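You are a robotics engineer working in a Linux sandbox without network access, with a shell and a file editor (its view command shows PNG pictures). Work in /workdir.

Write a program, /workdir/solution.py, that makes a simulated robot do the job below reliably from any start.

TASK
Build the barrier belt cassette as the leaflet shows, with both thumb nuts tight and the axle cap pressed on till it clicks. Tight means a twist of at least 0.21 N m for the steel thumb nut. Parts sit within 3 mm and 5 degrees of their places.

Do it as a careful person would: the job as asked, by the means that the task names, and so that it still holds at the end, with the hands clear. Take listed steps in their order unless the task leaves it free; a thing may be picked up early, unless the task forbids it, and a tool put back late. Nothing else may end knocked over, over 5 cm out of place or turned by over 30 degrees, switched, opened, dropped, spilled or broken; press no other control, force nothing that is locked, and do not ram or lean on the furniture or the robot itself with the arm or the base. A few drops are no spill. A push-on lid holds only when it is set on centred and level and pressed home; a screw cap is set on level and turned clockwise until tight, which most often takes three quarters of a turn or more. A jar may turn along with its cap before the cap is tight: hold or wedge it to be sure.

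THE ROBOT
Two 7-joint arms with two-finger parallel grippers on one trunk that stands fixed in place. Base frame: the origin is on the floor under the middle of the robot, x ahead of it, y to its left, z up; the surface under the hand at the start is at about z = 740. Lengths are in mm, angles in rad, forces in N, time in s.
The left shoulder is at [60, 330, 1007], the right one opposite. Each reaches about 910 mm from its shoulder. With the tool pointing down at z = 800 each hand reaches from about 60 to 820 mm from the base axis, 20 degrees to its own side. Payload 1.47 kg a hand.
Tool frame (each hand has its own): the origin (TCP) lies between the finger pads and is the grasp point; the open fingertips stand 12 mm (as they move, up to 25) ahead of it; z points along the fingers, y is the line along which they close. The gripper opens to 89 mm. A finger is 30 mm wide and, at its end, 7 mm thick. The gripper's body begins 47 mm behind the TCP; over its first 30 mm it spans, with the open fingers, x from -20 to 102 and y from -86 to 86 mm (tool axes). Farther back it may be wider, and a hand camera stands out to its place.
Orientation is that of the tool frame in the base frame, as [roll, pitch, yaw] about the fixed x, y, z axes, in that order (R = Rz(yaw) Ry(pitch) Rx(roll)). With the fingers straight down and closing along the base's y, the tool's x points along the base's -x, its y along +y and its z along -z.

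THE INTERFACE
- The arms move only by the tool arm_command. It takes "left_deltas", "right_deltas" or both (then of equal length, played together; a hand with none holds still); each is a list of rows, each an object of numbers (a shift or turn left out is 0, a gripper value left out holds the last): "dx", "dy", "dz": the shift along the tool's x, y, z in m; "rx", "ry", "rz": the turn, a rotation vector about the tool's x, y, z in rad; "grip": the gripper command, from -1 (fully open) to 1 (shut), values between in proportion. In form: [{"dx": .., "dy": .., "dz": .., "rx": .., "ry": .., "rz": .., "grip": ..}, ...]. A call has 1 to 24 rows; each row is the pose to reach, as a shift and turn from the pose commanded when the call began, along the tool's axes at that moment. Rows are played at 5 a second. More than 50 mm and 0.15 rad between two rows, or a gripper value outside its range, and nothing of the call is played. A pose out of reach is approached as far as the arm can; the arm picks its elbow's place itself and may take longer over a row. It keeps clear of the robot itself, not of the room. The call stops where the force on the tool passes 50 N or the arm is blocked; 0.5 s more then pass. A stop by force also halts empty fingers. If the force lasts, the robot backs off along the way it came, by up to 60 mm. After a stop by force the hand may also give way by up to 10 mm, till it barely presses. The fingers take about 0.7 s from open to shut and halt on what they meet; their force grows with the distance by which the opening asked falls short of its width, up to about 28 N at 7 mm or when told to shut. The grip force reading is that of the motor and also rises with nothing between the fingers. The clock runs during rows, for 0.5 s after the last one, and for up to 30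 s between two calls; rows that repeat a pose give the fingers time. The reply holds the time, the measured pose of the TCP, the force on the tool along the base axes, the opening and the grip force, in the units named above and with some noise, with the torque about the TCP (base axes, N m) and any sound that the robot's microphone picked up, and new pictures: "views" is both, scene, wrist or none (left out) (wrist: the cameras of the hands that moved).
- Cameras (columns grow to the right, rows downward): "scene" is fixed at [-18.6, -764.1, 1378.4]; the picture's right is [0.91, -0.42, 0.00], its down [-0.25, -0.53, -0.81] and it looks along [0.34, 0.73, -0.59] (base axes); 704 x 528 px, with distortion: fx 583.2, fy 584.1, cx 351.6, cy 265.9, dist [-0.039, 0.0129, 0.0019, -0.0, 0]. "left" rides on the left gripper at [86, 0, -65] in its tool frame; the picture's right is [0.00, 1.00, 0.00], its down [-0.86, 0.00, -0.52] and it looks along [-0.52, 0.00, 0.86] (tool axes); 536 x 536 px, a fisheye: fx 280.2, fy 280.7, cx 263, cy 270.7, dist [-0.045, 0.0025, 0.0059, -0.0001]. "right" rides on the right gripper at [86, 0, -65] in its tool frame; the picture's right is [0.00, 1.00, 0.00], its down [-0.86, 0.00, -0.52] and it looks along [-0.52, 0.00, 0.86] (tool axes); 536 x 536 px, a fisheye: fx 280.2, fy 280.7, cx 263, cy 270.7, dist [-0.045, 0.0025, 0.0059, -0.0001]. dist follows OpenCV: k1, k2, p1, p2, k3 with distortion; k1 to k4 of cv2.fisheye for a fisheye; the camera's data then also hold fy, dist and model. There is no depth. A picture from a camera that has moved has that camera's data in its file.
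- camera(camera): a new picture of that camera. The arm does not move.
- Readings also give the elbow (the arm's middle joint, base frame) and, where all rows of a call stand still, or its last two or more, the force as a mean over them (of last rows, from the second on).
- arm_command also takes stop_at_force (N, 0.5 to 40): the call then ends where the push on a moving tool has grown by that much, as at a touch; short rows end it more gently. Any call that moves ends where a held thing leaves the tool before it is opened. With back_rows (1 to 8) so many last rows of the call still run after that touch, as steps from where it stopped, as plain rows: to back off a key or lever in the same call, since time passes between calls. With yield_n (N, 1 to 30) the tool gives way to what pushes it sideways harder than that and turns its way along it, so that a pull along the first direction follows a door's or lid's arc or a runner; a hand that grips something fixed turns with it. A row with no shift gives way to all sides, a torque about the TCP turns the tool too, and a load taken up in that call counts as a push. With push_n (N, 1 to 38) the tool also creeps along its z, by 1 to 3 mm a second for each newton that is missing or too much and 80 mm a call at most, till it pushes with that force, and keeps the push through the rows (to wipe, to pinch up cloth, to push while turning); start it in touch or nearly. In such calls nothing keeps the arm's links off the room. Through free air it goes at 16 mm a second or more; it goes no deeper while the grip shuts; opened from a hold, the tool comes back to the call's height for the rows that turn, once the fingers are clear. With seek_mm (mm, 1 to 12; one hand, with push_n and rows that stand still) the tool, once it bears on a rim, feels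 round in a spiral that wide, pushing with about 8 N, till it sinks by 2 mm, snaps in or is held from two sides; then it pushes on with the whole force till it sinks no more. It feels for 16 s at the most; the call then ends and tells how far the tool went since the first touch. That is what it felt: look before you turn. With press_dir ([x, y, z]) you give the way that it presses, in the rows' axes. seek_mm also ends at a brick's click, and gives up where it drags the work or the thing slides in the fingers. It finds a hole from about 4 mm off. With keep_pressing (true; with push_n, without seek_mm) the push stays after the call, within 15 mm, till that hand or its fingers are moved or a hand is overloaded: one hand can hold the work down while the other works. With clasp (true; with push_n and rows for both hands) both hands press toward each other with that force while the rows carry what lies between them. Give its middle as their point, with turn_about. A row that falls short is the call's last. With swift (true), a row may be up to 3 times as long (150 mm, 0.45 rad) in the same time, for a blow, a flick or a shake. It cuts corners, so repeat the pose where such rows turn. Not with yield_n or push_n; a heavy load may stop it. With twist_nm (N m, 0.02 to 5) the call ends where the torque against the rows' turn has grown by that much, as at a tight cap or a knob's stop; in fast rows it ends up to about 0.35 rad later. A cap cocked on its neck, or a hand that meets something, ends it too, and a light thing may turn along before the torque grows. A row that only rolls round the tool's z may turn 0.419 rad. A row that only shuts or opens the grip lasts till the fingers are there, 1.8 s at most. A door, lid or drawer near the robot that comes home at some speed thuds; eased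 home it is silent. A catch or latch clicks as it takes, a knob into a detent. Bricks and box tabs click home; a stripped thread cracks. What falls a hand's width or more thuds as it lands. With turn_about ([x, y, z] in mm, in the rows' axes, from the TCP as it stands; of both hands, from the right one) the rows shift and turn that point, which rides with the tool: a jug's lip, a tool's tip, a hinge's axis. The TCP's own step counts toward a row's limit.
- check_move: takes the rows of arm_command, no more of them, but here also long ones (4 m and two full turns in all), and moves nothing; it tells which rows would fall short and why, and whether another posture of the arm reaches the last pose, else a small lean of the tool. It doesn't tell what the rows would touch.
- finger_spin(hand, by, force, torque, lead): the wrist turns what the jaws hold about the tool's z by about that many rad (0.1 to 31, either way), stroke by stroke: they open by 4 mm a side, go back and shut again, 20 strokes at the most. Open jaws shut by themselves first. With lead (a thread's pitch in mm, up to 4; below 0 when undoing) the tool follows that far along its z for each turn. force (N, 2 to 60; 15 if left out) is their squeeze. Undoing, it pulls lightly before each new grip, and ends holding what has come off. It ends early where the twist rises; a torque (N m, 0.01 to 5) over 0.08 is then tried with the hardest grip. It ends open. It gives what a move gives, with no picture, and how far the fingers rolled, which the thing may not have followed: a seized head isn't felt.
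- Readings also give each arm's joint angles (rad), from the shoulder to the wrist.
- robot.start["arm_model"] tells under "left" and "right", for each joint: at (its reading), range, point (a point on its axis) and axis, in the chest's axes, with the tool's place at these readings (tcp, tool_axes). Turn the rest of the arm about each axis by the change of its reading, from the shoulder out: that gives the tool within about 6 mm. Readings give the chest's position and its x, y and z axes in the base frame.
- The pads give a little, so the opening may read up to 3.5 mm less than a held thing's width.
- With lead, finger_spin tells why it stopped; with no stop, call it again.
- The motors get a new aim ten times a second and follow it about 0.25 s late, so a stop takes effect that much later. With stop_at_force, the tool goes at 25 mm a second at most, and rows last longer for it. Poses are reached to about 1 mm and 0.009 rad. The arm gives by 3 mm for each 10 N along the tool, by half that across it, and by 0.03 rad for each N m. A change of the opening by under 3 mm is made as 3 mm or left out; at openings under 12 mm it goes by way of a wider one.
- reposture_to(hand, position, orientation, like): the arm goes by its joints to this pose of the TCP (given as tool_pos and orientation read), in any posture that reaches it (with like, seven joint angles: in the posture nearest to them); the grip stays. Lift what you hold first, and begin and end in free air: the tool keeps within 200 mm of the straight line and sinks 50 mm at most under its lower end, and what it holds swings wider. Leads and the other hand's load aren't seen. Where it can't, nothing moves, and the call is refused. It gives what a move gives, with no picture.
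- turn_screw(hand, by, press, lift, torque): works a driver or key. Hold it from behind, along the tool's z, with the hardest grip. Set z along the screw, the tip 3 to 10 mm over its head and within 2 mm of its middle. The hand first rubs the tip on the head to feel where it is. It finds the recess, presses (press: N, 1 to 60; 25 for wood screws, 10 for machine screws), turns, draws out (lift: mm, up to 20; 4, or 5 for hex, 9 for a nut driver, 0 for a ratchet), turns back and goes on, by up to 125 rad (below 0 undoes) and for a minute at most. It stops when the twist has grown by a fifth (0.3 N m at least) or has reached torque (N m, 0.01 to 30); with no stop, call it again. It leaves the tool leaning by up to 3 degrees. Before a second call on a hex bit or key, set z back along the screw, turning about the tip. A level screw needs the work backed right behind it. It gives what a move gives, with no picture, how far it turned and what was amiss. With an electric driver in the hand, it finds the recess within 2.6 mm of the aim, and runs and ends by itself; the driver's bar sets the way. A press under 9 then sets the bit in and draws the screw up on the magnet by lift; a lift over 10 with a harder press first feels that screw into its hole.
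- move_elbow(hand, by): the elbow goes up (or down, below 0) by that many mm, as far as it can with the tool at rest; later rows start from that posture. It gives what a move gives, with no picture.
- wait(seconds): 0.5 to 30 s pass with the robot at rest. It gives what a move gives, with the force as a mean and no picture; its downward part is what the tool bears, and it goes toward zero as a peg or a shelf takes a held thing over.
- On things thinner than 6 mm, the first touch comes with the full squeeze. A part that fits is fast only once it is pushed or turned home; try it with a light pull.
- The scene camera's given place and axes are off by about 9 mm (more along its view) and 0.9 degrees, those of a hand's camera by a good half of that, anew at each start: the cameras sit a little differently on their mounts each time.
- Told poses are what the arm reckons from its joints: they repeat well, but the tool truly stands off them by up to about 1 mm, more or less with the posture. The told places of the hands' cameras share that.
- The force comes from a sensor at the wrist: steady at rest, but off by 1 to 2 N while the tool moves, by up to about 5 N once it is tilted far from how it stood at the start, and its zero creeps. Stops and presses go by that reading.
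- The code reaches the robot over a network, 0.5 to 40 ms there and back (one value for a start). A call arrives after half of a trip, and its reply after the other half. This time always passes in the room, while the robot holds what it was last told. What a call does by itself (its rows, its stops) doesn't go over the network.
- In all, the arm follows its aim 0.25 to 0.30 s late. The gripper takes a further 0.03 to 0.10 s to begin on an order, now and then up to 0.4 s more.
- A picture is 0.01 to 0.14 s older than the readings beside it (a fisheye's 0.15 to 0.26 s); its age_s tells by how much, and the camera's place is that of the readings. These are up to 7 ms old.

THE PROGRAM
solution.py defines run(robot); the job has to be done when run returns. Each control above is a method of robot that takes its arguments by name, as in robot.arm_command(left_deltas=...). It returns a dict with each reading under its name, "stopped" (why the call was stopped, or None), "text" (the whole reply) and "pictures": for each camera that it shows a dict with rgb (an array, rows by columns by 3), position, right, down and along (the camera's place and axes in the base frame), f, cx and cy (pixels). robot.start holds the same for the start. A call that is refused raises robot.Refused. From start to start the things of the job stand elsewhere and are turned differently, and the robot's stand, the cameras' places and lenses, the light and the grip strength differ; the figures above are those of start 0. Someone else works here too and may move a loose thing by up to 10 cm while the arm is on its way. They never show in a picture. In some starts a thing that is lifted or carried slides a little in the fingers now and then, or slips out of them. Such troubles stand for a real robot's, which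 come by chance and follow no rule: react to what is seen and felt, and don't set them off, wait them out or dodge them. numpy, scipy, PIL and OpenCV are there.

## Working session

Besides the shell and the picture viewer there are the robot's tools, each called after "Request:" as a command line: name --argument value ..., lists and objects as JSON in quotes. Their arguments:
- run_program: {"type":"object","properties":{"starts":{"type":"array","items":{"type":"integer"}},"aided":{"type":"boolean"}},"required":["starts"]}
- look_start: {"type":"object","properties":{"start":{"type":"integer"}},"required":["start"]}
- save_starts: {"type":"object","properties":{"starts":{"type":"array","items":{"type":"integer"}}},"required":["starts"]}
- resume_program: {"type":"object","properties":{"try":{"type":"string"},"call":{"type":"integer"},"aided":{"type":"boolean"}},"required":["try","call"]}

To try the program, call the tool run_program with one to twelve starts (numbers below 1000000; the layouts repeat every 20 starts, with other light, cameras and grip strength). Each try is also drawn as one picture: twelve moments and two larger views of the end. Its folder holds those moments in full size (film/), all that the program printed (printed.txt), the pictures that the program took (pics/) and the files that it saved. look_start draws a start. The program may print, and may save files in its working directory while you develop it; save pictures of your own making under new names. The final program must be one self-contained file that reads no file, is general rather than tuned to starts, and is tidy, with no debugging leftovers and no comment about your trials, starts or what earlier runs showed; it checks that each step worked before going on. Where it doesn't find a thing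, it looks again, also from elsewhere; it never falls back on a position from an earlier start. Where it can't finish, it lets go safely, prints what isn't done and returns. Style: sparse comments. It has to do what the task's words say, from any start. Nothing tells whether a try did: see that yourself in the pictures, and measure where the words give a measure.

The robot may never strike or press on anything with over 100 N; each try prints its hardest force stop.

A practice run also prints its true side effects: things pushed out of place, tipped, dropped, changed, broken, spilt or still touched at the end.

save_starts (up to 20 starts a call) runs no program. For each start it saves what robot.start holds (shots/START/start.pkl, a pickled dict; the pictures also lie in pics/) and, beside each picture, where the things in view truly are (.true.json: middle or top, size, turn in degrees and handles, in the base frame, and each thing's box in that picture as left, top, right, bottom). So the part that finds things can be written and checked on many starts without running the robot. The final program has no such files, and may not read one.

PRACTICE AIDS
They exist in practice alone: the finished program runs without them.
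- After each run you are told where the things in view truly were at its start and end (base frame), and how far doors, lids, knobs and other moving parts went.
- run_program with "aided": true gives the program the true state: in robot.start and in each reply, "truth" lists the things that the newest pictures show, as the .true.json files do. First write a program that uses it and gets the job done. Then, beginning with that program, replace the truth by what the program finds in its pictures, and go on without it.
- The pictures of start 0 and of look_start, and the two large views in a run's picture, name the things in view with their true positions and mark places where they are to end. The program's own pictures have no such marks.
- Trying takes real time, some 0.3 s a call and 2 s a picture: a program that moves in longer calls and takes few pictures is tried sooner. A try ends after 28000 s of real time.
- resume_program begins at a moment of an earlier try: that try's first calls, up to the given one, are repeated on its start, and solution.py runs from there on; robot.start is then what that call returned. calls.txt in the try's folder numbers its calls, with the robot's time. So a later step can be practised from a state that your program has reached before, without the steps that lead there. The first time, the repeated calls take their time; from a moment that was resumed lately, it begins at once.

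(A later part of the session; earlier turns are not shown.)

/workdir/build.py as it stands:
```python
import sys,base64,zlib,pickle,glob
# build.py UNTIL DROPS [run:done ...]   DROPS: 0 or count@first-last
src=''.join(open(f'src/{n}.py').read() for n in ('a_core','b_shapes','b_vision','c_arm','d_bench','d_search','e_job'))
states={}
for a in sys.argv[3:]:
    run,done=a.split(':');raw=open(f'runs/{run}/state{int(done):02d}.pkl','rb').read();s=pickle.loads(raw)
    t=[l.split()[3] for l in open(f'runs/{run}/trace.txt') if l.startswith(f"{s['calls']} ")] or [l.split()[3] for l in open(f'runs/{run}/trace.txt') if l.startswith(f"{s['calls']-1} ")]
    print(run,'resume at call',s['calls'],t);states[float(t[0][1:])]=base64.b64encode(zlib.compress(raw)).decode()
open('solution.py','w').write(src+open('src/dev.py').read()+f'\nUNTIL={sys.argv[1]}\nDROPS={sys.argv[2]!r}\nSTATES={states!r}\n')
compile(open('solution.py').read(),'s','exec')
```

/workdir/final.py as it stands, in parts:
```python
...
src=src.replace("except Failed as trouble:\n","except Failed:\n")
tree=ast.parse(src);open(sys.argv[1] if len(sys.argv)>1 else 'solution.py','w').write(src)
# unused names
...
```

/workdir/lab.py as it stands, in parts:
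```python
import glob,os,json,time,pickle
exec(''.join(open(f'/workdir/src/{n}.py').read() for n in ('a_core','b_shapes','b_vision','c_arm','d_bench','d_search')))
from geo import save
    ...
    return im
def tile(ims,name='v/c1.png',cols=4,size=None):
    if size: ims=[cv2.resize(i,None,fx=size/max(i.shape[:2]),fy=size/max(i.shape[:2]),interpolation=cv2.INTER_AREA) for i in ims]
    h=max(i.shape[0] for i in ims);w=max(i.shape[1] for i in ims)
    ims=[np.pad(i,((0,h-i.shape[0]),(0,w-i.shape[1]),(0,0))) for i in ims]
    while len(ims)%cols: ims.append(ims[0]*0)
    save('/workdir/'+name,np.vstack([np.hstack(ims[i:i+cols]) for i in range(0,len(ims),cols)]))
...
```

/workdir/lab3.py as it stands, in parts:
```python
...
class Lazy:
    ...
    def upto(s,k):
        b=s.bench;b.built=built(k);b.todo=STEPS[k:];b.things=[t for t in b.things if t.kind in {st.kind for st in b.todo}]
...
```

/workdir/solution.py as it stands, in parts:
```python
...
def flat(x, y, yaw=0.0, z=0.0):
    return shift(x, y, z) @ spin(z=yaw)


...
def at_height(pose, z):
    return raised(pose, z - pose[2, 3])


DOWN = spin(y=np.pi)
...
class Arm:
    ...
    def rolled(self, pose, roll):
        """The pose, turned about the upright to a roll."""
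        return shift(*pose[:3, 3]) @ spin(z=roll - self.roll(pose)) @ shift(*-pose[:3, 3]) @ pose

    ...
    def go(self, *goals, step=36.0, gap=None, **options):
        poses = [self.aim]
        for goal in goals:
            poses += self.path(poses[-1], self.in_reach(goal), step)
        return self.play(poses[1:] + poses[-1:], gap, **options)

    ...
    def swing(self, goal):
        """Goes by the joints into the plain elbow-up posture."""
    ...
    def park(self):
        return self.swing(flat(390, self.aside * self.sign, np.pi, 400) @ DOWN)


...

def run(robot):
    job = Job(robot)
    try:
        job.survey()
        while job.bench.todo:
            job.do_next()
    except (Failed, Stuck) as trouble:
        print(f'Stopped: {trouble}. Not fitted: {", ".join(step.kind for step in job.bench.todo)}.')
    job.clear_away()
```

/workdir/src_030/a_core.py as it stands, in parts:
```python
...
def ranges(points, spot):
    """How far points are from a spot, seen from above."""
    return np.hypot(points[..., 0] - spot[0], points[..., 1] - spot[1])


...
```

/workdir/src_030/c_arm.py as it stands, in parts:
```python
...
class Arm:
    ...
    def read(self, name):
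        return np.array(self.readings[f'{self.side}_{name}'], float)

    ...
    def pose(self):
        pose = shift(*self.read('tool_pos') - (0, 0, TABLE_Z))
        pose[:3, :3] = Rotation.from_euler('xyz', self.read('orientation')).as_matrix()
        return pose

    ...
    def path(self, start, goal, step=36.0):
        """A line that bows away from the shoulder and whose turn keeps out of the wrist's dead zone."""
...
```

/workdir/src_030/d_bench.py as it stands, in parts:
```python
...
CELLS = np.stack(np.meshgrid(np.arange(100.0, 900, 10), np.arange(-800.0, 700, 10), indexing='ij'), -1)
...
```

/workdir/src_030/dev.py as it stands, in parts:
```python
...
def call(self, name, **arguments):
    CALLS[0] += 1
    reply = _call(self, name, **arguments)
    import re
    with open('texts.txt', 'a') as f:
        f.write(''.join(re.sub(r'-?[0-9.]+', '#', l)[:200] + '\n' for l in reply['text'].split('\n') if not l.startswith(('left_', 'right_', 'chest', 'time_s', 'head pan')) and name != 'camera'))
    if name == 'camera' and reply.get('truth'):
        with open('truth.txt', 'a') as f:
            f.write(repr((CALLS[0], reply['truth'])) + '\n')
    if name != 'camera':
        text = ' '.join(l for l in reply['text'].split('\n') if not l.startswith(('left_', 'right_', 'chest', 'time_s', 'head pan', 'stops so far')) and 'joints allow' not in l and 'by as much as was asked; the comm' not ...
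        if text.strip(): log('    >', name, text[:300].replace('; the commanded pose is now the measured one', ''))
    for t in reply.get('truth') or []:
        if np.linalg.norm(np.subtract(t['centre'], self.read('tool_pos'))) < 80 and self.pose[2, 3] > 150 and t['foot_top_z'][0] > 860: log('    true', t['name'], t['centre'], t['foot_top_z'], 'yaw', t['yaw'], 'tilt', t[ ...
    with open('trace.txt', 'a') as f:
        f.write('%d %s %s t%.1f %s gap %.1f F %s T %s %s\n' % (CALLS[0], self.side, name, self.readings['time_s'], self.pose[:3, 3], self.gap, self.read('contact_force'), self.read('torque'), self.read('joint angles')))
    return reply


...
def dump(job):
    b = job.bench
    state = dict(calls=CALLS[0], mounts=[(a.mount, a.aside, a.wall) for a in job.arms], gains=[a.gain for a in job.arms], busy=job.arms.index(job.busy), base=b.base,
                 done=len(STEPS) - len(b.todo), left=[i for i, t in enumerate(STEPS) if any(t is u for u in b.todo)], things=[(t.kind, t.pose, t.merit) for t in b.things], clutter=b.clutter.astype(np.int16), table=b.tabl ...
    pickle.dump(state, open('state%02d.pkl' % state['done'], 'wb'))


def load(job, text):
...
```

```bash
cd /workdir; grep -l "nut \[" runs/0*_start6/log.txt runs/0*_start26/log.txt runs/0*_start46/log.txt 2>/dev/null; grep -n -A14 "\] 17 nut" runs/025_start6/log.txt | cut -c1-200; python3 - <<'E'
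import json,numpy as np
T=json.load(open('/workdir/truth20.json'))
for k,v in T.items():
    r=[(round(float(np.hypot(t['centre'][0]-60,abs(t['centre'][1])-330))),t['name'].split()[-1],t['centre'][:2]) for t in v]
    print(k,sorted(r)[:3])
E
```

```text
0 [(225, 'pillar', [272.0, 254.0]), (230, 'roller', [252.0, 203.0]), (234, 'pillar', [293.0, 305.0])]
1 [(179, 'bush', [239.0, -336.0]), (216, 'pillar', [270.0, 281.0]), (221, 'pillar', [256.0, 227.0])]
2 [(212, 'drum', [271.0, -351.0]), (254, 'pad', [310.0, -286.0]), (290, 'bush', [315.0, -468.0])]
3 [(320, 'pad', [380.0, -320.0]), (330, 'pillar', [369.0, 215.0]), (354, 'pillar', [371.0, 160.0])]
4 [(210, 'pillar', [260.0, 267.0]), (233, 'pillar', [261.0, 212.0]), (267, 'pillar', [320.0, 269.0])]
5 [(277, 'pad', [335.0, -359.0]), (320, 'pillar', [370.0, 252.0]), (324, 'base', [362.0, -212.0])]
6 [(220, 'pillar', [261.0, 240.0]), (238, 'pillar', [250.0, 186.0]), (268, 'roller', [240.0, 132.0])]
7 [(255, 'pillar', [310.0, 281.0]), (258, 'pillar', [318.0, 336.0]), (264, 'roller', [303.0, 227.0])]
8 [(306, 'bush', [364.0, -366.0]), (346, 'pillar', [406.0, 313.0]), (360, 'pillar', [413.0, 259.0])]
9 [(252, 'drum', [297.0, -244.0]), (270, 'bush', [303.0, -447.0]), (308, 'pillar', [352.0, 233.0])]
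10 [(181, 'pad', [236.0, -286.0]), (206, 'pillar', [249.0, 249.0]), (242, 'pillar', [262.0, 196.0])]
11 [(311, 'pad', [332.0, -180.0]), (314, 'bush', [354.0, -221.0]), (323, 'pillar', [349.0, 186.0])]
12 [(320, 'pad', [372.0, -403.0]), (357, 'bush', [327.0, 93.0]), (362, 'pillar', [400.0, 206.0])]
13 [(283, 'pad', [322.0, -223.0]), (310, 'pillar', [363.0, 263.0]), (322, 'pillar', [358.0, 208.0])]
14 [(237, 'pad', [293.0, -284.0]), (263, 'pad', [323.0, -346.0]), (278, 'spool', [325.0, -415.0])]
15 [(286, 'pad', [345.0, -359.0]), (317, 'pillar', [358.0, 221.0]), (331, 'pillar', [348.0, 167.0])]
16 [(187, 'bush', [247.0, -323.0]), (221, 'pad', [259.0, -425.0]), (245, 'pillar', [266.0, 198.0])]
17 [(300, 'bush', [340.0, -439.0]), (332, 'pillar', [348.0, 164.0]), (346, 'drum', [406.0, -338.0])]
18 [(255, 'pillar', [314.0, 313.0]), (268, 'pillar', [318.0, 258.0]), (292, 'roller', [323.0, 204.0])]
19 [(309, 'pillar', [330.0, 180.0]), (311, 'panel', [371.0, -333.0]), (312, 'panel', [368.0, -283.0])]
```

```bash
cd /workdir; ls -d runs/*_start6 runs/*_start26 runs/*_start46 runs/*_start66 2>/dev/null; for d in runs/*_start6 runs/*_start26; do grep -Hn "nut" $d/log.txt 2>/dev/null| head -4 | cut -c1-160; done; grep -n -i "wall" runs/*/printed.txt | head; python3 - <<'E'
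import glob,json
for f in glob.glob('/workdir/shots/2[0-9][0-9]/pics/*scene.true.json')[:0]: pass
import os
out={}
for s in range(200,300):
    for f in glob.glob(f'/workdir/shots/{s}/pics/*.true.json'):
        j=json.load(open(f));j=j if isinstance(j,list) else j.get('things',j)
        for t in j:
            if 'nut' in t['name'] or 'cap' in t['name']: out.setdefault(s%20,set()).add((t['name'].split()[-1],round(t['centre'][0],-1),round(t['centre'][1],-1)))
for k in sorted(out): print(k,sorted(out[k]))
E
```

```text
runs/007_start26
runs/017_start6
runs/020_start6
runs/025_start6
```

```bash
cd /workdir; cat > mkstate.py <<'E'
# mkstate.py RUN done call busy(0 right,1 left) [x,y of things to drop ...]
import sys
exec(open('/workdir/lab3.py').read())
run,done,call,busy=sys.argv[1],*map(int,sys.argv[2:5])
V=Lazy(run);V.upto(done);b=V.bench
for a in sys.argv[5:]: b.things=[t for t in b.things if np.hypot(*(t.pose[:2,3]-eval(a)))>15]
arms=[V.arms['right'],V.arms['left']];ms=[]
for a,sign in zip(arms,(-1,1)):
    wall=np.percentile(sign*CELLS[b.table&(CELLS[...,0]<400),1],99);aside=380
    while aside<530 and ranges(b.clutter,(400,(aside+25)*sign)).min()>90: aside+=25
    ms.append((a.mount,aside,wall));print(aside,wall)
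s=dict(calls=call,mounts=ms,gains=[a.gain for a in arms],busy=busy,base=b.base,done=done,left=list(range(done,19)),things=[(t.kind,t.pose,t.merit) for t in b.things],clutter=b.clutter.astype(np.int16),table=b.table,stands=[([tuple(x) for x in sh.solids],p) for sh,p in b.stands])
pickle.dump(s,open(f'runs/{run}/state{done:02d}.pkl','wb'));print([(t.kind,t.pose[:2,3].round()) for t in b.things])
t=[l.split()[1] for l in open(f'runs/{run}/calls.txt') if l.split()[0]==str(call)][0];open(f'runs/{run}/trace.txt','a').write(f'{call} x x t{t}\n')
E
python3 mkstate.py 030_start106 17 557 1 334,333; python3 - <<'E'
import re
s=open('/workdir/src/dev.py').read()
s=s.replace("f.write('%d %s %s t%.1f %s gap %.1f F %s T %s %s\\n' %","f.write('%d %s %s t%.1f %s gap %.1f F %s T %s %s E %s\\n' %").replace("self.read('joint angles')))","self.read('joint angles'), self.read('elbow').round()))")
open('/workdir/src/dev.py','w').write(s)
E
python3 build.py -1 0 030_start106:17; python3 -c "
import pickle
s=pickle.load(open('/workdir/shots/206/start.pkl','rb'))
m=s['arm_model']['left']
print(m if not isinstance(m,dict) else {k:v for k,v in m.items()})"
```

```text
530 640.0
455 537.800000000002
[('cap', array([ 562., -340.])), ('nut', array([235., 348.]))]
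030_start106 resume at call 557 ['t1096.2']
{'at': [0.6154, -0.46932, -0.27367, 2.12633, -0.12322, 1.47027, -2.75919], 'range': [[-3.05433, 3.05433], [-2.02458, 2.05949], [-3.05433, 3.05433], [-0.05236, 3.15905], [-3.05433, 3.05433], [-1.65806, 3.10669], [-3.05433, 3.05433]], 'point': [[60.0, 330.0, 0.0], [60.0, 330.0, 0.0], [-48.2, 406.5, 261.3], [-3.2, 392.1, 284.2], [323.6, 270.8, 326.4], [323.6, 270.8, 326.4], [394.1, 242.5, 229.4]], 'axis': [[0.0, 0.0, -1.0], [0.5773, 0.8165, 0.0], [0.3694, -0.2612, -0.8918], [0.359, 0.9253, -0.1223], [-0.923, 0.3714, 0.1003], [0.3733, 0.9277, 0.0], [0.0, 0.0, 1.0]], 'slides': [False, False, False, False, False, False, False], 'tcp': [394.1, 242.5, 79.6], 'tool_axes': [[-1.0, 0.0001, 0.0], [0.0001, 1.0, 0.0], [0.0, 0.0, -1.0]]}
```

Request:
resume_program --try "030_start106" --call 557

```text
start 106: the program ran to its end; ended at 1490 s after 139 calls; force stops 0; side effects: pressed on wallx+ with the arm or base; picture: runs/036_start106/film.png
truly, at the start (base frame, mm): cassette base middle [302.0, -49.0, 809.0], turned 173.0 degrees; nylon bush middle [518.0, 26.0, 747.0], turned 48.0 degrees; nylon bush middle [607.0, -410.0, 747.0], turned 102.0 degrees; spring drum middle [357.0, -288.0, 747.0], turned -10.0 degrees; red belt spool middle [541.0, -149.0, 765.0], turned 8.0 degrees; brake pad middle [414.0, -86.0, 747.0], turned -106.0 degrees; brake pad middle [422.0, -177.0, 747.0], turned -157.0 degrees; corner pillar middle [261.0, 240.0, 799.0], turned -101.0 degrees; corner pillar middle [250.0, 186.0, 799.0], turned -101.0 degrees; corner pillar middle [320.0, 228.0, 799.0], turned -101.0 degrees; corner pillar middle [309.0, 174.0, 799.0], turned -101.0 degrees; belt roller middle [240.0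, 132.0, 796.0], turned -101.0 degrees; belt roller middle [299.0, 120.0, 796.0], turned -101.0 degrees; wall panel middle [455.0, -300.0, 798.0], turned 0.0 degrees; wall panel middle [455.0, -350.0, 798.0], turned 0.0 degrees; wall panel middle [455.0, -400.0, 798.0], turned 0.0 degrees
truly, at the end (base frame, mm): cassette base middle [301.0, -49.0, 809.0], turned 172.0 degrees; corner pillar middle [357.0, -7.0, 799.0], turned -93.0 degrees; corner pillar middle [246.0, -91.0, 799.0], turned -47.0 degrees; corner pillar middle [259.0, 6.0, 799.0], turned -144.0 degrees; corner pillar middle [343.0, -104.0, 799.0], turned 41.0 degrees; belt roller middle [319.0, 1.0, 796.0], turned 57.0 degrees; belt roller middle [298.0, 4.0, 796.0], turned 24.0 degrees; wall panel middle [294.0, -101.0, 798.0], turned -8.0 degrees; wall panel middle [353.0, -56.0, 798.0], turned 82.0 degrees; wall panel middle [249.0, -42.0, 798.0], turned 82.0 degrees; cassette lid middle [302.0, -50.0, 855.0], turned -8.0 degrees; steel thumb nut middle [343.0, -104.0, 859.0], turned -21.0 degrees; steel thumb nut middle [259.0, 6.0, 859.0], turned -97.0 degrees; axle cap middle [562.0, -339.0, 748.0], turned 138.0 degrees; panel stand middle [455.0, -350.0, 753.0], turned -89.0 degrees
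```

```bash
cd /workdir; ./lg 036_start106 220 | head -50; cut -c1-210 runs/036_start106/trace.txt | grep -v camera | head -60
```

```text
== runs/036_start106
[557]   room 50.00
[557] 17 nut [-49.  49.] left (235.0 347.5 0.0 @120.0) 1096.20
[562]   follow (235.4 347.3 0.0 @120.0) 1.00 1.00
[563]     > arm_command the left forearm leant on something, up to 43 N hardest press of base, trunk or arm so far: 43 N stopped in row 16 (left hand): the arm was blocked (forearm on something outside)
[563]   TROUBLE the way to it is blocked (233.2 346.7 67.8 @119.8) 39.20 [ 0.4 -0.1  0.7]
[564]     > arm_command the left forearm leant on something, up to 38 N hardest press of base, trunk or arm so far: 43 N
[566]     > arm_command the left forearm leant on something, up to 21 N hardest press of base, trunk or arm so far: 43 N
[567]     > arm_command the left forearm leant on something, up to 55 N hardest press of base, trunk or arm so far: 54 N stopped in row 3 (left hand): the arm was blocked (forearm on something outside)
[567]   back off the hand caught on something (230.7 348.4 71.9 @120.0) 39.20
[568]     > arm_command the left forearm leant on something, up to 47 N hardest press of base, trunk or arm so far: 54 N
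[569]     > arm_command the left forearm leant on something, up to 60 N hardest press of base, trunk or arm so far: 60 N stopped in row 3 (left hand): the arm was blocked (forearm on something outside)
[570]     > arm_command the left forearm leant on something, up to 52 N hardest press of base, trunk or arm so far: 60 N stopped in row 2 (left hand): the arm was blocked (forearm on something outside)
[571]     > arm_command the left forearm leant on something, up to 54 N hardest press of base, trunk or arm so far: 60 N stopped in row 2 (left hand): the arm was blocked (forearm on something outside)
[572]     > reposture_to the left forearm leant on something, up to 42 N hardest press of base, trunk or arm so far: 60 N stopped (left hand): the arm was blocked (forearm on something outside)
[573]     > arm_command the left forearm leant on something, up to 51 N hardest press of base, trunk or arm so far: 60 N stopped in row 2 (left hand): the arm was blocked (forearm on something outside)
[574]     > arm_command hardest press of base, trunk or arm so far: 60 N
[576]     > arm_command the left forearm leant on something, up to 35 N hardest press of base, trunk or arm so far: 60 N stopped in row 2 (left hand): the arm was blocked (forearm on something outside)
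[577]     > arm_command the left forearm leant on something, up to 40 N hardest press of base, trunk or arm so far: 60 N stopped in row 2 (left hand): the arm was blocked
[578]     > arm_command hardest press of base, trunk or arm so far: 60 N
[583]     > reposture_to hardest press of base, trunk or arm so far: 60 N
[584]     > arm_command hardest press of base, trunk or arm so far: 60 N
[595]   found nut [234.52 347.75   8.3 ] up [0. 0. 1.] 0.95 [ 0.88  0.86  1.    1.    4.    1.   -1.72  1.  ]
[595]   room 47.50
[595] 17 nut [-49.  49.] left (234.5 347.7 0.0 @-151.8) 1149.20
[596]     > reposture_to hardest press of base, trunk or arm so far: 60 N
[597]     > arm_command hardest press of base, trunk or arm so far: 60 N
[599]   follow (235.7 347.5 0.0 @-151.8) 0.97 1.00
[600]     > arm_command the left forearm leant on something, up to 43 N hardest press of base, trunk or arm so far: 60 N stopped in row 16 (left hand): the arm was blocked
[600]   TROUBLE the way to it is blocked (232.9 346.9 68.9 @-151.9) 39.20 [0.4 0.3 0.7]
[601]     > arm_command the left forearm leant on something, up to 42 N hardest press of base, trunk or arm so far: 60 N
[603]     > arm_command the left forearm leant on something, up to 27 N hardest press of base, trunk or arm so far: 60 N
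[604]     > arm_command the left forearm leant on something, up to 60 N hardest press of base, trunk or arm so far: 60 N stopped in row 4 (left hand): the arm was blocked (forearm on something outside)
[604]   back off the hand caught on something (230.1 348.8 77.1 @-151.5) 39.20
[605]     > arm_command the left forearm leant on something, up to 36 N hardest press of base, trunk or arm so far: 60 N
[606]     > arm_command the left forearm leant on something, up to 60 N hardest press of base, trunk or arm so far: 60 N stopped in row 4 (left hand): the arm was blocked (forearm on something outside)
[607]     > arm_command the left forearm leant on something, up to 22 N hardest press of base, trunk or arm so far: 60 N stopped in row 3 (left hand): the arm was blocked (forearm on something outside)
[608]     > arm_command the left forearm leant on something, up to 10 N hardest press of base, trunk or arm so far: 60 N
[609]     > reposture_to the left forearm leant on something, up to 19 N hardest press of base, trunk or arm so far: 60 N stopped (left hand): the arm was blocked
[610]     > arm_command the left forearm leant on something, up to 57 N hardest press of base, trunk or arm so far: 60 N stopped in row 2 (left hand): the arm was blocked (forearm on something outside)
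[611]     > arm_command hardest press of base, trunk or arm so far: 60 N
[613]     > arm_command the left forearm leant on something, up to 27 N hardest press of base, trunk or arm so far: 60 N stopped in row 3 (left hand): the arm was blocked
[614]     > arm_command the left forearm leant on something, up to 36 N hardest press of base, trunk or arm so far: 60 N stopped in row 2 (left hand): the arm was blocked (forearm on something outside)
[615]     > arm_command hardest press of base, trunk or arm so far: 60 N
[620]     > reposture_to hardest press of base, trunk or arm so far: 60 N
[621]     > arm_command hardest press of base, trunk or arm so far: 60 N
[632]   found nut [234.41 347.64   8.3 ] up [0. 0. 1.] 0.99 [ 0.92  0.86  1.    1.    4.    1.   -1.9   1.  ]
[632]   room 50.00
[632]   rescue left 80.62 (236.6 347.5 30.1 @177.1) tilt -15.00 width 29.02 rest [-0.  0.  1.] push None room 45.87
[632] 17 nut None left (234.4 347.6 0.0 @-117.3) 1202.10
558 left arm_command t1097.7 [258.6   7.9 210.6] gap 44.4 F [0.2 0.  0.6] T [ 0.    0.03 -0.01] [ 0.55 -0.33  0.43  2.4   0.17  1.04 -0.03] E [   6.  337. 1300.]
559 left reposture_to t1099.7 [234.8 347.5 210. ] gap 44.4 F [0.6 0.1 0.5] T [-0.01  0.08  0.  ] [-0.1  -1.18  0.    2.89  0.    1.43 -1.15] E [-189.  305. 1168.]
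560 left arm_command t1101.1 [234.9 347.5 210. ] gap 39.2 F [ 0.4 -0.1  0.4] T [0.03 0.05 0.  ] [-0.1  -1.18  0.    2.89  0.    1.43 -1.15] E [-189.  305. 1168.]
561 left arm_command t1101.8 [234.9 347.5 210. ] gap 39.2 F [0.5 0.  0.7] T [0.01 0.06 0.  ] [-0.1  -1.18  0.    2.89  0.    1.43 -1.15] E [-189.  305. 1168.]
563 left arm_command t1108.7 [233.2 346.7  67.8] gap 39.2 F [ 0.4 -0.1  0.7] T [ 0.02  0.06 -0.01] [ 0.51 -1.28 -1.    3.17 -1.01  1.27 -0.52] E [-155.  502. 1119.]
564 left arm_command t1109.4 [232.3 346.7  66.9] gap 39.2 F [0.5 0.2 0.5] T [-0.02  0.06  0.  ] [ 0.51 -1.28 -1.    3.17 -1.01  1.27 -0.52] E [-156.  502. 1119.]
566 left arm_command t1110.5 [232.2 346.7  66.9] gap 39.2 F [0.5 0.1 0.6] T [ 0.    0.07 -0.01] [ 0.51 -1.28 -1.    3.17 -1.01  1.27 -0.52] E [-156.  502. 1119.]
567 left arm_command t1111.5 [230.7 348.4  71.9] gap 39.2 F [-0.1 -0.1  0.8] T [ 0.02 -0.01 -0.01] [ 0.51 -1.3  -0.97  3.17 -0.98  1.31 -0.51] E [-158.  502. 1113.]
568 left arm_command t1112.5 [229.4 348.3  71.2] gap 36.4 F [ 0.1 -0.2  0.4] T [ 0.04  0.01 -0.01] [ 0.51 -1.3  -0.97  3.17 -0.98  1.31 -0.51] E [-158.  502. 1113.]
569 left arm_command t1114.2 [226.9 349.5  76.4] gap 36.4 F [0.7 0.4 1.4] T [-0.04  0.1   0.01] [ 0.51 -1.32 -0.93  3.17 -0.95  1.34 -0.51] E [-161.  501. 1109.]
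570 left arm_command t1115.1 [224.  350.7  81.1] gap 36.4 F [0.5 0.2 0.9] T [-0.02  0.06 -0.01] [ 0.5  -1.35 -0.9   3.16 -0.92  1.37 -0.51] E [-165.  500. 1104.]
571 left arm_command t1116.3 [222.7 349.8  79.8] gap 88.8 F [0.6 0.1 0.9] T [0.   0.08 0.  ] [ 0.5  -1.35 -0.9   3.17 -0.91  1.37 -0.51] E [-165.  499. 1104.]
572 left reposture_to t1117.3 [223.3 353.   84. ] gap 88.8 F [ 0.4 -0.4  0.6] T [ 0.06  0.04 -0.01] [ 0.5  -1.34 -0.87  3.16 -0.89  1.38 -0.54] E [-165.  497. 1107.]
573 left arm_command t1118.9 [223.7 353.2  84.7] gap 88.8 F [ 0.2 -0.1  0.6] T [ 0.02  0.03 -0.01] [ 0.47 -1.31 -0.83  3.16 -0.85  1.34 -0.57] E [-167.  488. 1117.]
574 left arm_command t1119.7 [223.8 353.1  84.8] gap 88.8 F [ 0.5 -0.2  0.6] T [ 0.03  0.07 -0.01] [ 0.47 -1.31 -0.83  3.16 -0.85  1.34 -0.57] E [-167.  488. 1117.]
576 left arm_command t1120.6 [228.6 348.3  89.2] gap 88.8 F [0.3 0.3 0.9] T [-0.04  0.04  0.  ] [ 0.5  -1.3  -0.82  3.14 -0.83  1.33 -0.54] E [-161.  493. 1121.]
577 left arm_command t1122.3 [230.1 347.2  89.8] gap 88.8 F [0.1 0.  0.8] T [0.01 0.01 0.  ] [ 0.46 -1.25 -0.77  3.15 -0.78  1.28 -0.55] E [-162.  481. 1135.]
578 left arm_command t1127.4 [325.5 270.2 225.1] gap 88.8 F [-0.1  0.2  1. ] T [-0.03 -0.02 -0.01] [ 0.22 -0.71 -0.    2.65  0.    1.2   2.  ] E [ -88.  363. 1263.]
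579 left arm_command t1128.2 [325.2 270.5 225. ] gap 88.8 F [ 0.3 -0.1  0.7] T [ 0.02  0.03 -0.01] [ 0.22 -0.71 -0.    2.65  0.    1.2   2.  ] E [ -88.  364. 1263.]
581 left arm_command t1129.9 [324.9 270.9 259.8] gap 88.8 F [0.6 0.4 1. ] T [-0.04  0.08 -0.01] [ 0.22 -0.73  0.    2.56  0.    1.31  2.  ] E [ -92.  363. 1261.]
582 left arm_command t1130.8 [324.9 270.9 259.6] gap 88.8 F [0.6 0.2 0.7] T [-0.02  0.08 -0.01] [ 0.22 -0.73  0.    2.56  0.    1.31  2.  ] E [ -92.  363. 1261.]
583 left reposture_to t1136.1 [300.7 235.7 259.9] gap 88.8 F [0.4 0.2 0.6] T [-0.02  0.06  0.  ] [ 0.38 -0.78 -0.    2.59 -0.    1.33 -2.  ] E [ -97.  392. 1252.]
584 left arm_command t1137.1 [300.5 234.6 259.9] gap 88.8 F [0.4 0.  0.7] T [0.02 0.05 0.  ] [ 0.38 -0.78  0.    2.59  0.    1.33 -1.99] E [ -96.  392. 1253.]
585 left arm_command t1137.8 [300.5 234.7 259.9] gap 88.8 F [0.4 0.3 0.6] T [-0.03  0.05 -0.01] [ 0.38 -0.78  0.    2.59  0.    1.33 -1.99] E [ -96.  392. 1252.]
587 left arm_command t1140.8 [337.7 231.9 225.3] gap 88.8 F [0.4 0.2 0.8] T [-0.03  0.05  0.  ] [ 0.   -0.64  0.29  2.59  0.19  1.19 -0.81] E [ -75.  315. 1272.]
588 left arm_command t1141.6 [337.6 231.9 225.3] gap 88.8 F [0.3 0.2 0.7] T [-0.02  0.03 -0.01] [ 0.   -0.64  0.29  2.59  0.19  1.19 -0.82] E [ -75.  315. 1272.]
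590 left arm_command t1144.7 [347.7 266.7 259.9] gap 88.8 F [0.3 0.1 0.6] T [ 0.    0.03 -0.01] [-0.37 -0.73  0.46  2.5   0.31  1.32  0.33] E [ -80.  250. 1257.]
591 left arm_command t1145.4 [347.7 266.7 259.7] gap 88.8 F [0.2 0.  0.8] T [ 0.01  0.02 -0.01] [-0.37 -0.72  0.46  2.5   0.31  1.32  0.33] E [ -80.  251. 1258.]
593 left arm_command t1148.5 [314.3 283.4 224.9] gap 88.8 F [0.2 0.2 0.7] T [-0.02  0.02 -0.01] [-0.68 -1.    0.66  2.65  0.55  1.42  1.44] E [ -95.  164. 1199.]
594 left arm_command t1149.2 [314.3 283.4 225. ] gap 88.8 F [0.1 0.2 0.9] T [-0.01  0.02 -0.01] [-0.68 -1.    0.66  2.65  0.55  1.42  1.44] E [ -95.  164. 1200.]
596 left reposture_to t1152.9 [234.6 348.1 209.8] gap 88.8 F [0.2 0.2 0.6] T [-0.02  0.02 -0.01] [-0.11 -1.18  0.    2.89  0.    1.43  0.39] E [-189.  303. 1168.]
597 left arm_command t1154.3 [234.6 347.9 209.8] gap 39.2 F [0.1 0.1 0.6] T [ 0.    0.   -0.01] [-0.11 -1.18  0.    2.89  0.    1.43  0.39] E [-189.  303. 1168.]
598 left arm_command t1155.0 [234.6 347.9 209.8] gap 39.2 F [ 0.3 -0.1  0.6] T [0.02 0.03 0.  ] [-0.11 -1.18  0.    2.89  0.    1.43  0.39] E [-189.  303. 1168.]
600 left arm_command t1161.8 [232.9 346.9  68.9] gap 39.2 F [0.4 0.3 0.7] T [-0.04  0.05 -0.01] [ 0.51 -1.28 -0.99  3.17 -1.    1.28  1.02] E [-156.  502. 1118.]
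601 left arm_command t1162.6 [232.4 346.8  68. ] gap 39.2 F [ 0.4 -0.2  1. ] T [0.03 0.05 0.  ] [ 0.51 -1.28 -0.99  3.17 -1.    1.27  1.02] E [-156.  502. 1119.]
603 left arm_command t1163.6 [232.3 346.8  67.9] gap 39.2 F [0.2 0.  1. ] T [ 0.01  0.02 -0.01] [ 0.51 -1.28 -0.99  3.17 -1.    1.27  1.02] E [-156.  502. 1119.]
604 left arm_command t1165.5 [230.1 348.8  77.1] gap 39.2 F [-0.2 -0.1  0.3] T [ 0.02 -0.02  0.  ] [ 0.5  -1.32 -0.93  3.16 -0.94  1.32  1.02] E [-161.  500. 1111.]
605 left arm_command t1166.4 [230.2 349.1  77.4] gap 36.4 F [0.3 0.1 0.7] T [-0.01  0.03 -0.01] [ 0.5  -1.32 -0.94  3.16 -0.94  1.32  1.02] E [-162.  500. 1110.]
606 left arm_command t1168.7 [229.1 351.2  85.9] gap 36.4 F [0.3 0.1 0.1] T [0.   0.03 0.  ] [ 0.46 -1.31 -0.84  3.16 -0.85  1.31  0.98] E [-168.  486. 1117.]
607 left arm_command t1169.7 [228.9 351.6 111.8] gap 36.4 F [ 0.4 -0.1  0.9] T [ 0.01  0.05 -0.01] [ 0.48 -1.38 -0.74  3.11 -0.74  1.41  0.98] E [-171.  492. 1101.]
608 left arm_command t1171.0 [228.6 351.1 111.7] gap 88.8 F [0.2 0.1 0.5] T [-0.01  0.03 -0.01] [ 0.48 -1.38 -0.74  3.11 -0.74  1.41  0.98] E [-171.  492. 1101.]
609 left reposture_to t1172.2 [229.6 353.1 115.2] gap 88.8 F [ 0.3 -0.1  0.3] T [ 0.02  0.03 -0.01] [ 0.49 -1.36 -0.73  3.1  -0.73  1.41  0.93] E [-170.  491. 1105.]
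610 left arm_command t1173.9 [230.3 354.8 117.5] gap 88.8 F [0.2 0.  0.7] T [ 0.02  0.02 -0.01] [ 0.45 -1.34 -0.68  3.1  -0.69  1.38  0.86] E [-175.  478. 1115.]
611 left arm_command t1174.6 [230.2 354.7 117.6] gap 88.8 F [ 0.4 -0.1  0.9] T [ 0.02  0.04 -0.01] [ 0.44 -1.34 -0.68  3.1  -0.69  1.38  0.86] E [-175.  478. 1114.]
613 left arm_command t1175.6 [237.9 348.7 122.4] gap 88.8 F [0.3 0.1 0.6] T [-0.01  0.03 -0.01] [ 0.5  -1.31 -0.68  3.08 -0.68  1.36  0.83] E [-163.  489. 1123.]
614 left arm_command t1177.2 [238.5 347.1 123.3] gap 88.8 F [0.3 0.  0.6] T [ 0.01  0.04 -0.01] [ 0.46 -1.28 -0.64  3.08 -0.64  1.33  0.81] E [-166.  478. 1132.]
615 left arm_command t1180.2 [325.4 271.3 224.4] gap 88.8 F [0.1 0.3 0.7] T [-0.04  0.01 -0.01] [ 0.46 -0.72 -0.2   2.65 -0.14  1.21  2.14] E [ -74.  409. 1261.]
616 left arm_command t1181.0 [325.5 271.3 224.6] gap 88.8 F [-0.1  0.1  0.5] T [-0.01 -0.02 -0.01] [ 0.46 -0.72 -0.2   2.65 -0.14  1.21  2.14] E [ -74.  409. 1261.]
618 left arm_command t1182.6 [325.3 271.3 260.4] gap 88.8 F [0.  0.3 0.5] T [-0.03 -0.01 -0.01] [ 0.48 -0.74 -0.2   2.55 -0.14  1.32  2.15] E [ -76.  414. 1258.]
619 left arm_command t1183.6 [325.3 271.4 260. ] gap 88.8 F [0.2 0.2 0.4] T [-0.03  0.03  0.  ] [ 0.48 -0.74 -0.2   2.55 -0.14  1.32  2.15] E [ -76.  414. 1258.]
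620 left reposture_to t1189.0 [298.9 234.8 260.6] gap 88.8 F [0.  0.3 0.8] T [-0.04  0.   -0.01] [ 0.37 -0.79  0.01  2.59  0.01  1.34 -2.  ] E [ -99.  391. 1251.]
621 left arm_command t1190.0 [298.8 235.2 259.2] gap 88.8 F [0.3 0.  0.8] T [ 0.02  0.04 -0.01] [ 0.37 -0.79  0.01  2.59  0.01  1.33 -2.  ] E [ -99.  391. 1251.]
622 left arm_command t1190.7 [298.9 235.2 259.3] gap 88.8 F [0.4 0.2 0.8] T [-0.01  0.06 -0.01] [ 0.37 -0.79  0.01  2.59  0.01  1.33 -2.  ] E [ -99.  391. 1251.]
624 left arm_command t1193.8 [336.1 229.8 224.7] gap 88.8 F [0.2 0.2 0.7] T [-0.02  0.02 -0.01] [ 0.01 -0.65  0.29  2.59  0.19  1.18 -0.81] E [ -77.  317. 1271.]
625 left arm_command t1194.5 [336.  229.8 224.7] gap 88.8 F [ 0.4 -0.1  0.7] T [ 0.02  0.05 -0.01] [ 0.01 -0.65  0.29  2.59  0.19  1.18 -0.81] E [ -77.  317. 1271.]
627 left arm_command t1197.5 [346.  266.1 259.9] gap 88.8 F [ 0.1 -0.1  0.8] T [ 0.01  0.01 -0.01] [-0.36 -0.73  0.46  2.5   0.31  1.32  0.33] E [ -82.  251. 1257.]
628 left arm_command t1198.3 [346.  266.1 259.8] gap 88.8 F [ 0.2 -0.1  0.7] T [ 0.02  0.03 -0.01] [-0.36 -0.73  0.46  2.5   0.31  1.32  0.32] E [ -81.  251. 1257.]
630 left arm_command t1201.3 [313.5 283.1 224.9] gap 88.8 F [0.2 0.2 0.8] T [-0.03  0.01 -0.01] [-0.67 -1.01  0.66  2.65  0.55  1.42  1.44] E [ -96.  164. 1198.]
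631 left arm_command t1202.1 [313.6 283.  224.9] gap 88.8 F [0.2 0.1 0.7] T [-0.01  0.01 -0.01] [-0.67 -1.01  0.66  2.65  0.55  1.42  1.44] E [ -96.  164. 1199.]
633 left arm_command t1205.9 [313.5 283.2 260.6] gap 88.8 F [0.3 0.1 0.8] T [ 0.    0.03 -0.01] [-0.68 -1.    0.6   2.56  0.49  1.5   1.45] E [ -94.  166. 1201.]
```

```bash
cd /workdir; cat > t65.py <<'E'
import glob,re,pickle,os,numpy as np
from scipy.spatial.transform import Rotation as R
for d in sorted(glob.glob('runs/025_*')+glob.glob('runs/029_*')+glob.glob('runs/02[34]_*'),key=lambda d:int(d.split('start')[1])%20):
    fs=sorted(glob.glob(d+'/state*.pkl'))
    if not fs or not os.path.exists(d+'/trace.txt'): continue
    m=pickle.load(open(fs[0],'rb'))['mounts'];o=[]
    for side,sg,mm in (('right',-1,m[0]),('left',1,m[1])):
        rows=[]
        for l in open(d+'/trace.txt'):
            if l.split()[1]!=side: continue
            a=re.findall(r'\[(.*?)\]',l);p=np.array(a[0].split(),float);q=np.array(a[3].split(),float)
            e=R.from_euler('ZYZ',[-q[0],q[1],-q[2]]).apply([52.5,0,293.]);rows.append((330+e[1],int(l.split()[0]),q[3],*p.round()))
        r=max(rows);o.append('%s wall %s elbow %.0f @%d %s maxfold %.2f'%(side[0],round(mm[2]) if len(mm)>2 else '-',r[0],r[1],[int(x) for x in r[3:]],max(x[2] for x in rows)))
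    print(d[5:],' | '.join(o))
E
python3 t65.py; python3 -c "
from scipy.spatial.transform import Rotation as R
q=[0.51,-1.28,-1.];print(R.from_euler('ZYZ',[-q[0],q[1],-q[2]]).apply([52.5,0,293.])+[60,330,1007])"
```

```text
025_start0 r wall 580 elbow 412 @386 [249, -76, 222] maxfold 3.00 | l wall 590 elbow 437 @353 [252, 202, 210] maxfold 3.04
029_start40 r wall 790 elbow 446 @274 [248, -149, 225] maxfold 3.00 | l wall 590 elbow 438 @195 [252, 203, 210] maxfold 3.04
024_start20 r wall 450 elbow 331 @446 [315, 1, 260] maxfold 2.39 | l wall 450 elbow 318 @410 [260, -80, 260] maxfold 2.39
025_start1 r wall 580 elbow 578 @382 [302, -244, 192] maxfold 3.16 | l wall 590 elbow 456 @244 [205, 90, 260] maxfold 2.99
029_start41 r wall 580 elbow 574 @305 [238, -335, 192] maxfold 3.16 | l wall 590 elbow 451 @229 [243, 175, 254] maxfold 3.06
029_start43 r wall 540 elbow 400 @674 [309, -155, 225] maxfold 2.93 | l wall 640 elbow 368 @471 [369, 214, 255] maxfold 2.73
023_start3 r wall 450 elbow 341 @324 [396, -124, 225] maxfold 2.45 | l wall 450 elbow 322 @263 [432, 107, 255] maxfold 2.35
029_start64 r wall 580 elbow 426 @57 [257, -143, 210] maxfold 3.08 | l wall 590 elbow 435 @213 [263, 158, 255] maxfold 3.08
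025_start5 r wall 640 elbow 506 @297 [332, -288, 254] maxfold 3.05 | l wall 540 elbow 424 @425 [272, 172, 260] maxfold 2.65
025_start6 r wall 640 elbow 417 @818 [288, -191, 225] maxfold 2.86 | l wall 550 elbow 451 @848 [246, 151, 260] maxfold 3.05
029_start47 r wall 530 elbow 390 @157 [300, -126, 209] maxfold 2.80 | l wall 650 elbow 395 @190 [303, 226, 254] maxfold 2.95
025_start8 r wall 580 elbow 405 @880 [252, -65, 226] maxfold 2.83 | l wall 600 elbow 415 @1347 [291, 201, 260] maxfold 2.66
029_start48 r wall 590 elbow 356 @94 [402, -225, 200] maxfold 2.83 | l wall 590 elbow 358 @32 [380, 214, 310] maxfold 2.66
025_start10 r wall 580 elbow 430 @106 [385, -120, 199] maxfold 3.15 | l wall 590 elbow 435 @570 [261, 195, 254] maxfold 3.10
029_start51 r wall 630 elbow 397 @57 [332, -183, 210] maxfold 2.86 | l wall 540 elbow 377 @332 [349, 185, 254] maxfold 2.73
025_start12 r wall 630 elbow 449 @1545 [581, -217, 25] maxfold 2.78 | l wall 540 elbow 394 @327 [312, 119, 260] maxfold 2.65
025_start13 r wall 630 elbow 389 @64 [324, -226, 200] maxfold 2.87 | l wall 540 elbow 359 @32 [380, 214, 310] maxfold 2.25
029_start53 r wall 790 elbow 387 @64 [324, -226, 200] maxfold 2.88 | l wall 540 elbow 374 @216 [352, 154, 254] maxfold 2.78
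029_start54 r wall 680 elbow 467 @98 [263, -128, 198] maxfold 3.13 | l wall 490 elbow 391 @354 [329, 178, 255] maxfold 2.99
025_start15 r wall 800 elbow 402 @767 [555, -397, 59] maxfold 2.85 | l wall 610 elbow 385 @991 [491, 415, 31] maxfold 2.79
029_start35 r wall 630 elbow 376 @614 [460, -500, 27] maxfold 2.85 | l wall 540 elbow 377 @362 [348, 166, 255] maxfold 2.79
025_start16 r wall 680 elbow 576 @475 [362, -202, 192] maxfold 3.16 | l wall 490 elbow 431 @573 [266, 198, 254] maxfold 2.98
029_start56 r wall 690 elbow 558 @338 [247, -323, 193] maxfold 3.16 | l wall 680 elbow 432 @440 [265, 199, 254] maxfold 2.99
025_start18 r wall 530 elbow 378 @143 [301, -92, 210] maxfold 2.72 | l wall 640 elbow 422 @502 [274, 126, 261] maxfold 2.95
025_start19 r wall 680 elbow 449 @725 [245, -151, 225] maxfold 2.80 | l wall 490 elbow 405 @1061 [293, 210, 260] maxfold 2.79
029_start59 r wall 690 elbow 364 @97 [408, -115, 199] maxfold 2.76 | l wall 490 elbow 390 @359 [330, 181, 255] maxfold 2.78
[-156.31391854  501.61581495 1118.18251079]
```

```bash
cd /workdir; cat > t66.py <<'E'
import glob,pickle,sys,cv2,numpy as np
ims=[]
for d in sorted(sum([glob.glob('runs/'+a) for a in sys.argv[1:]],[]),key=lambda d:int(d.split('start')[1])%20):
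    s=pickle.load(open(sorted(glob.glob(d+'/state*.pkl'))[0],'rb'));im=np.zeros(s['table'].shape+(3,),np.uint8);im[s['table']]=(160,160,100)
    for x,y,z in sorted(s['clutter'].tolist(),key=lambda p:p[2]): im[(x-100)//10,(y+800)//10]=(0,z,255)
    im=cv2.resize(im[::-1,::-1],None,fx=2.5,fy=2.5,interpolation=cv2.INTER_NEAREST);cv2.putText(im,d[5:],(5,190),0,.6,(255,255,255),2);ims.append(np.pad(im,((2,2),(2,2),(0,0)),constant_values=255))
while len(ims)%4: ims.append(ims[0]*0)
cv2.imwrite('v/c1.png',np.vstack([np.hstack(ims[i:i+4]) for i in range(0,len(ims),4)]))
E
python3 t66.py '029_*' '025_*'
```

```text
(no output)
```

View /workdir/v/c1.png

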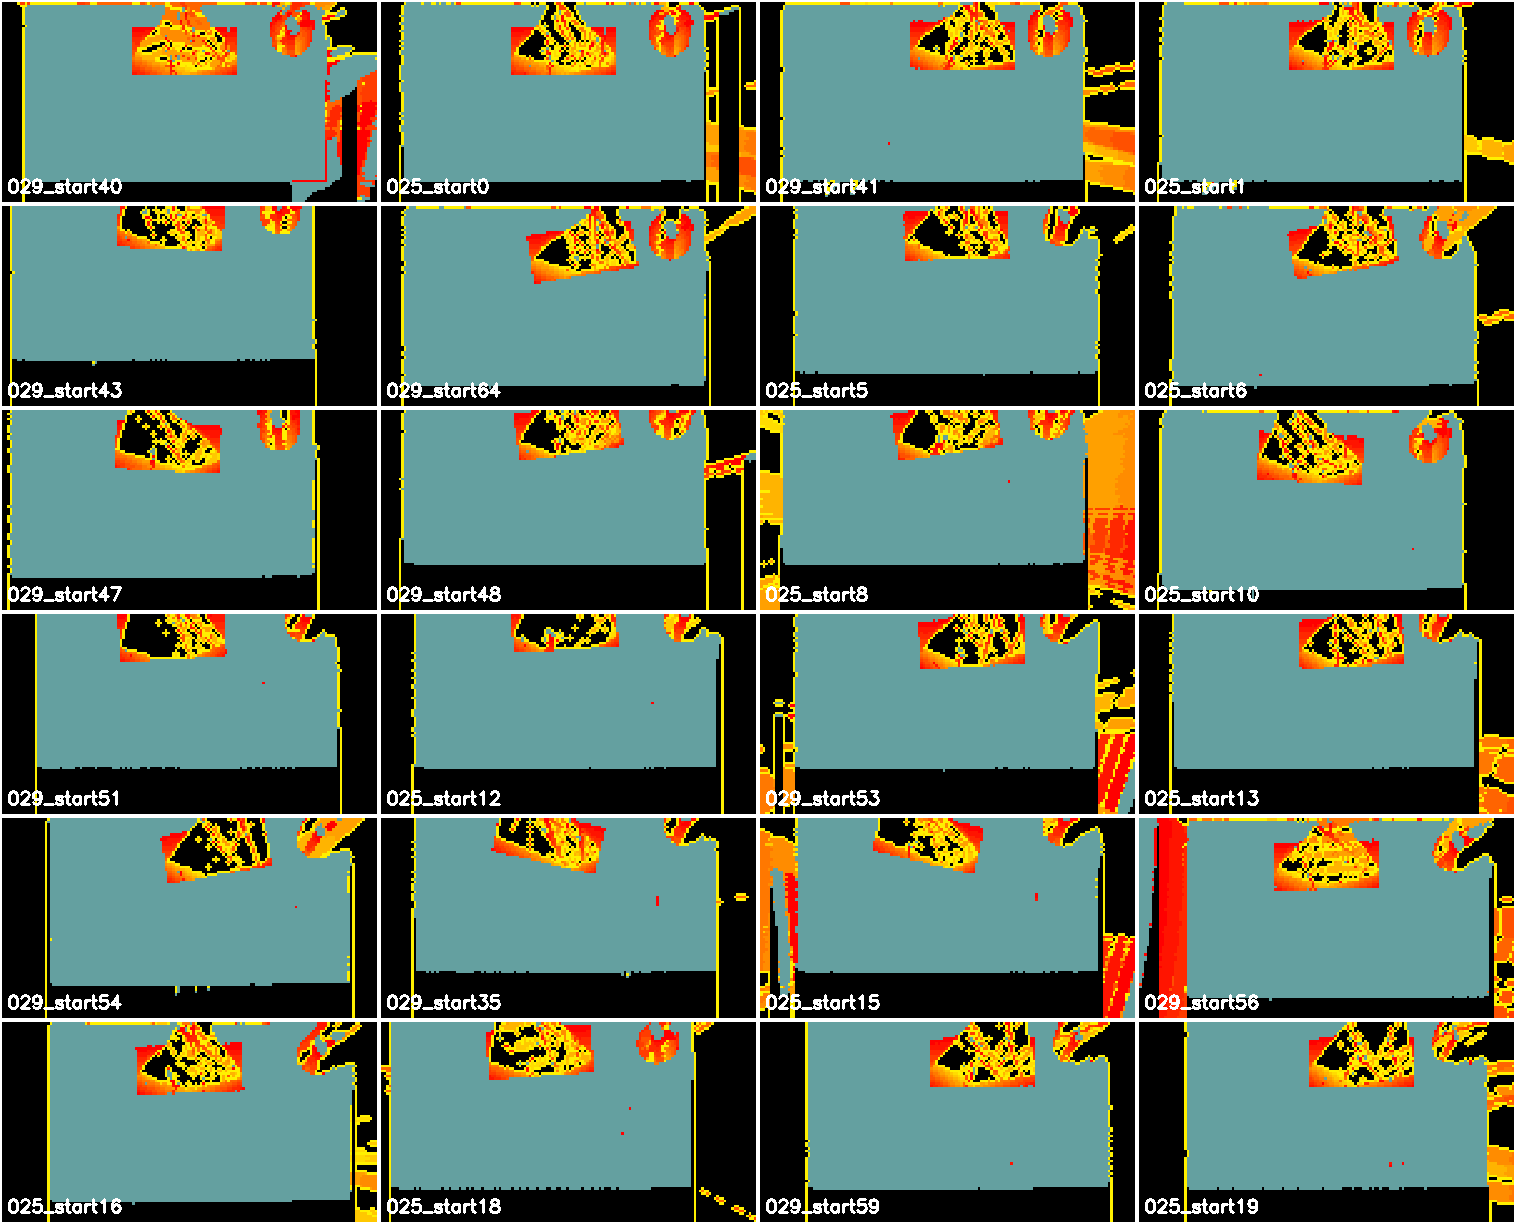

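```bash
cd /workdir; python3 - <<'E'
src=''.join(open(f'src/{n}.py').read() for n in ('a_core','b_shapes','b_vision','c_arm'))
src+='''
def run(robot):
    np.set_printoptions(precision=2,suppress=True,linewidth=200)
    r=dict(robot.start);arms=[Arm(robot,s,r) for s in ('right','left')]
    for a in arms: a.park()
    plain=Arm.posture
    for a,places in ((arms[1],((266,198),(230,230),(250,150),(300,60))),(arms[0],((266,-198),))):
      for xy in places:
        for tuck in ((0.2,0.4) if a.side=='left' else (0,0.3)):
            for roll in (2.0,4.3):
                Arm.posture=lambda self,p: np.add(plain(self,p),np.array((-1.2,0,1,0,0.7,0,0))*tuck)
                p=a.rolled(flat(*xy,0,210)@DOWN,roll);out=[]
                ok=a.swing(p);out.append((bool(ok),a.read('elbow').round()[1],a.read('joint angles')[[0,2,4]]))
                for g in (at_height(p,140),at_height(p,255),a.rolled(flat(400,0,0,255)@DOWN,3)):
                    ok=a.go(g,step=10 if g[0,3]<390 else 36);out.append((bool(ok),a.read('elbow').round()[1]))
                print(a.side[0],xy,tuck,roll,re.sub(r'np.float64|array','',str(out)))
      Arm.posture=plain;a.park()
import re
'''
open('solution.py','w').write(src)
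E
```

```text
(no output)
```

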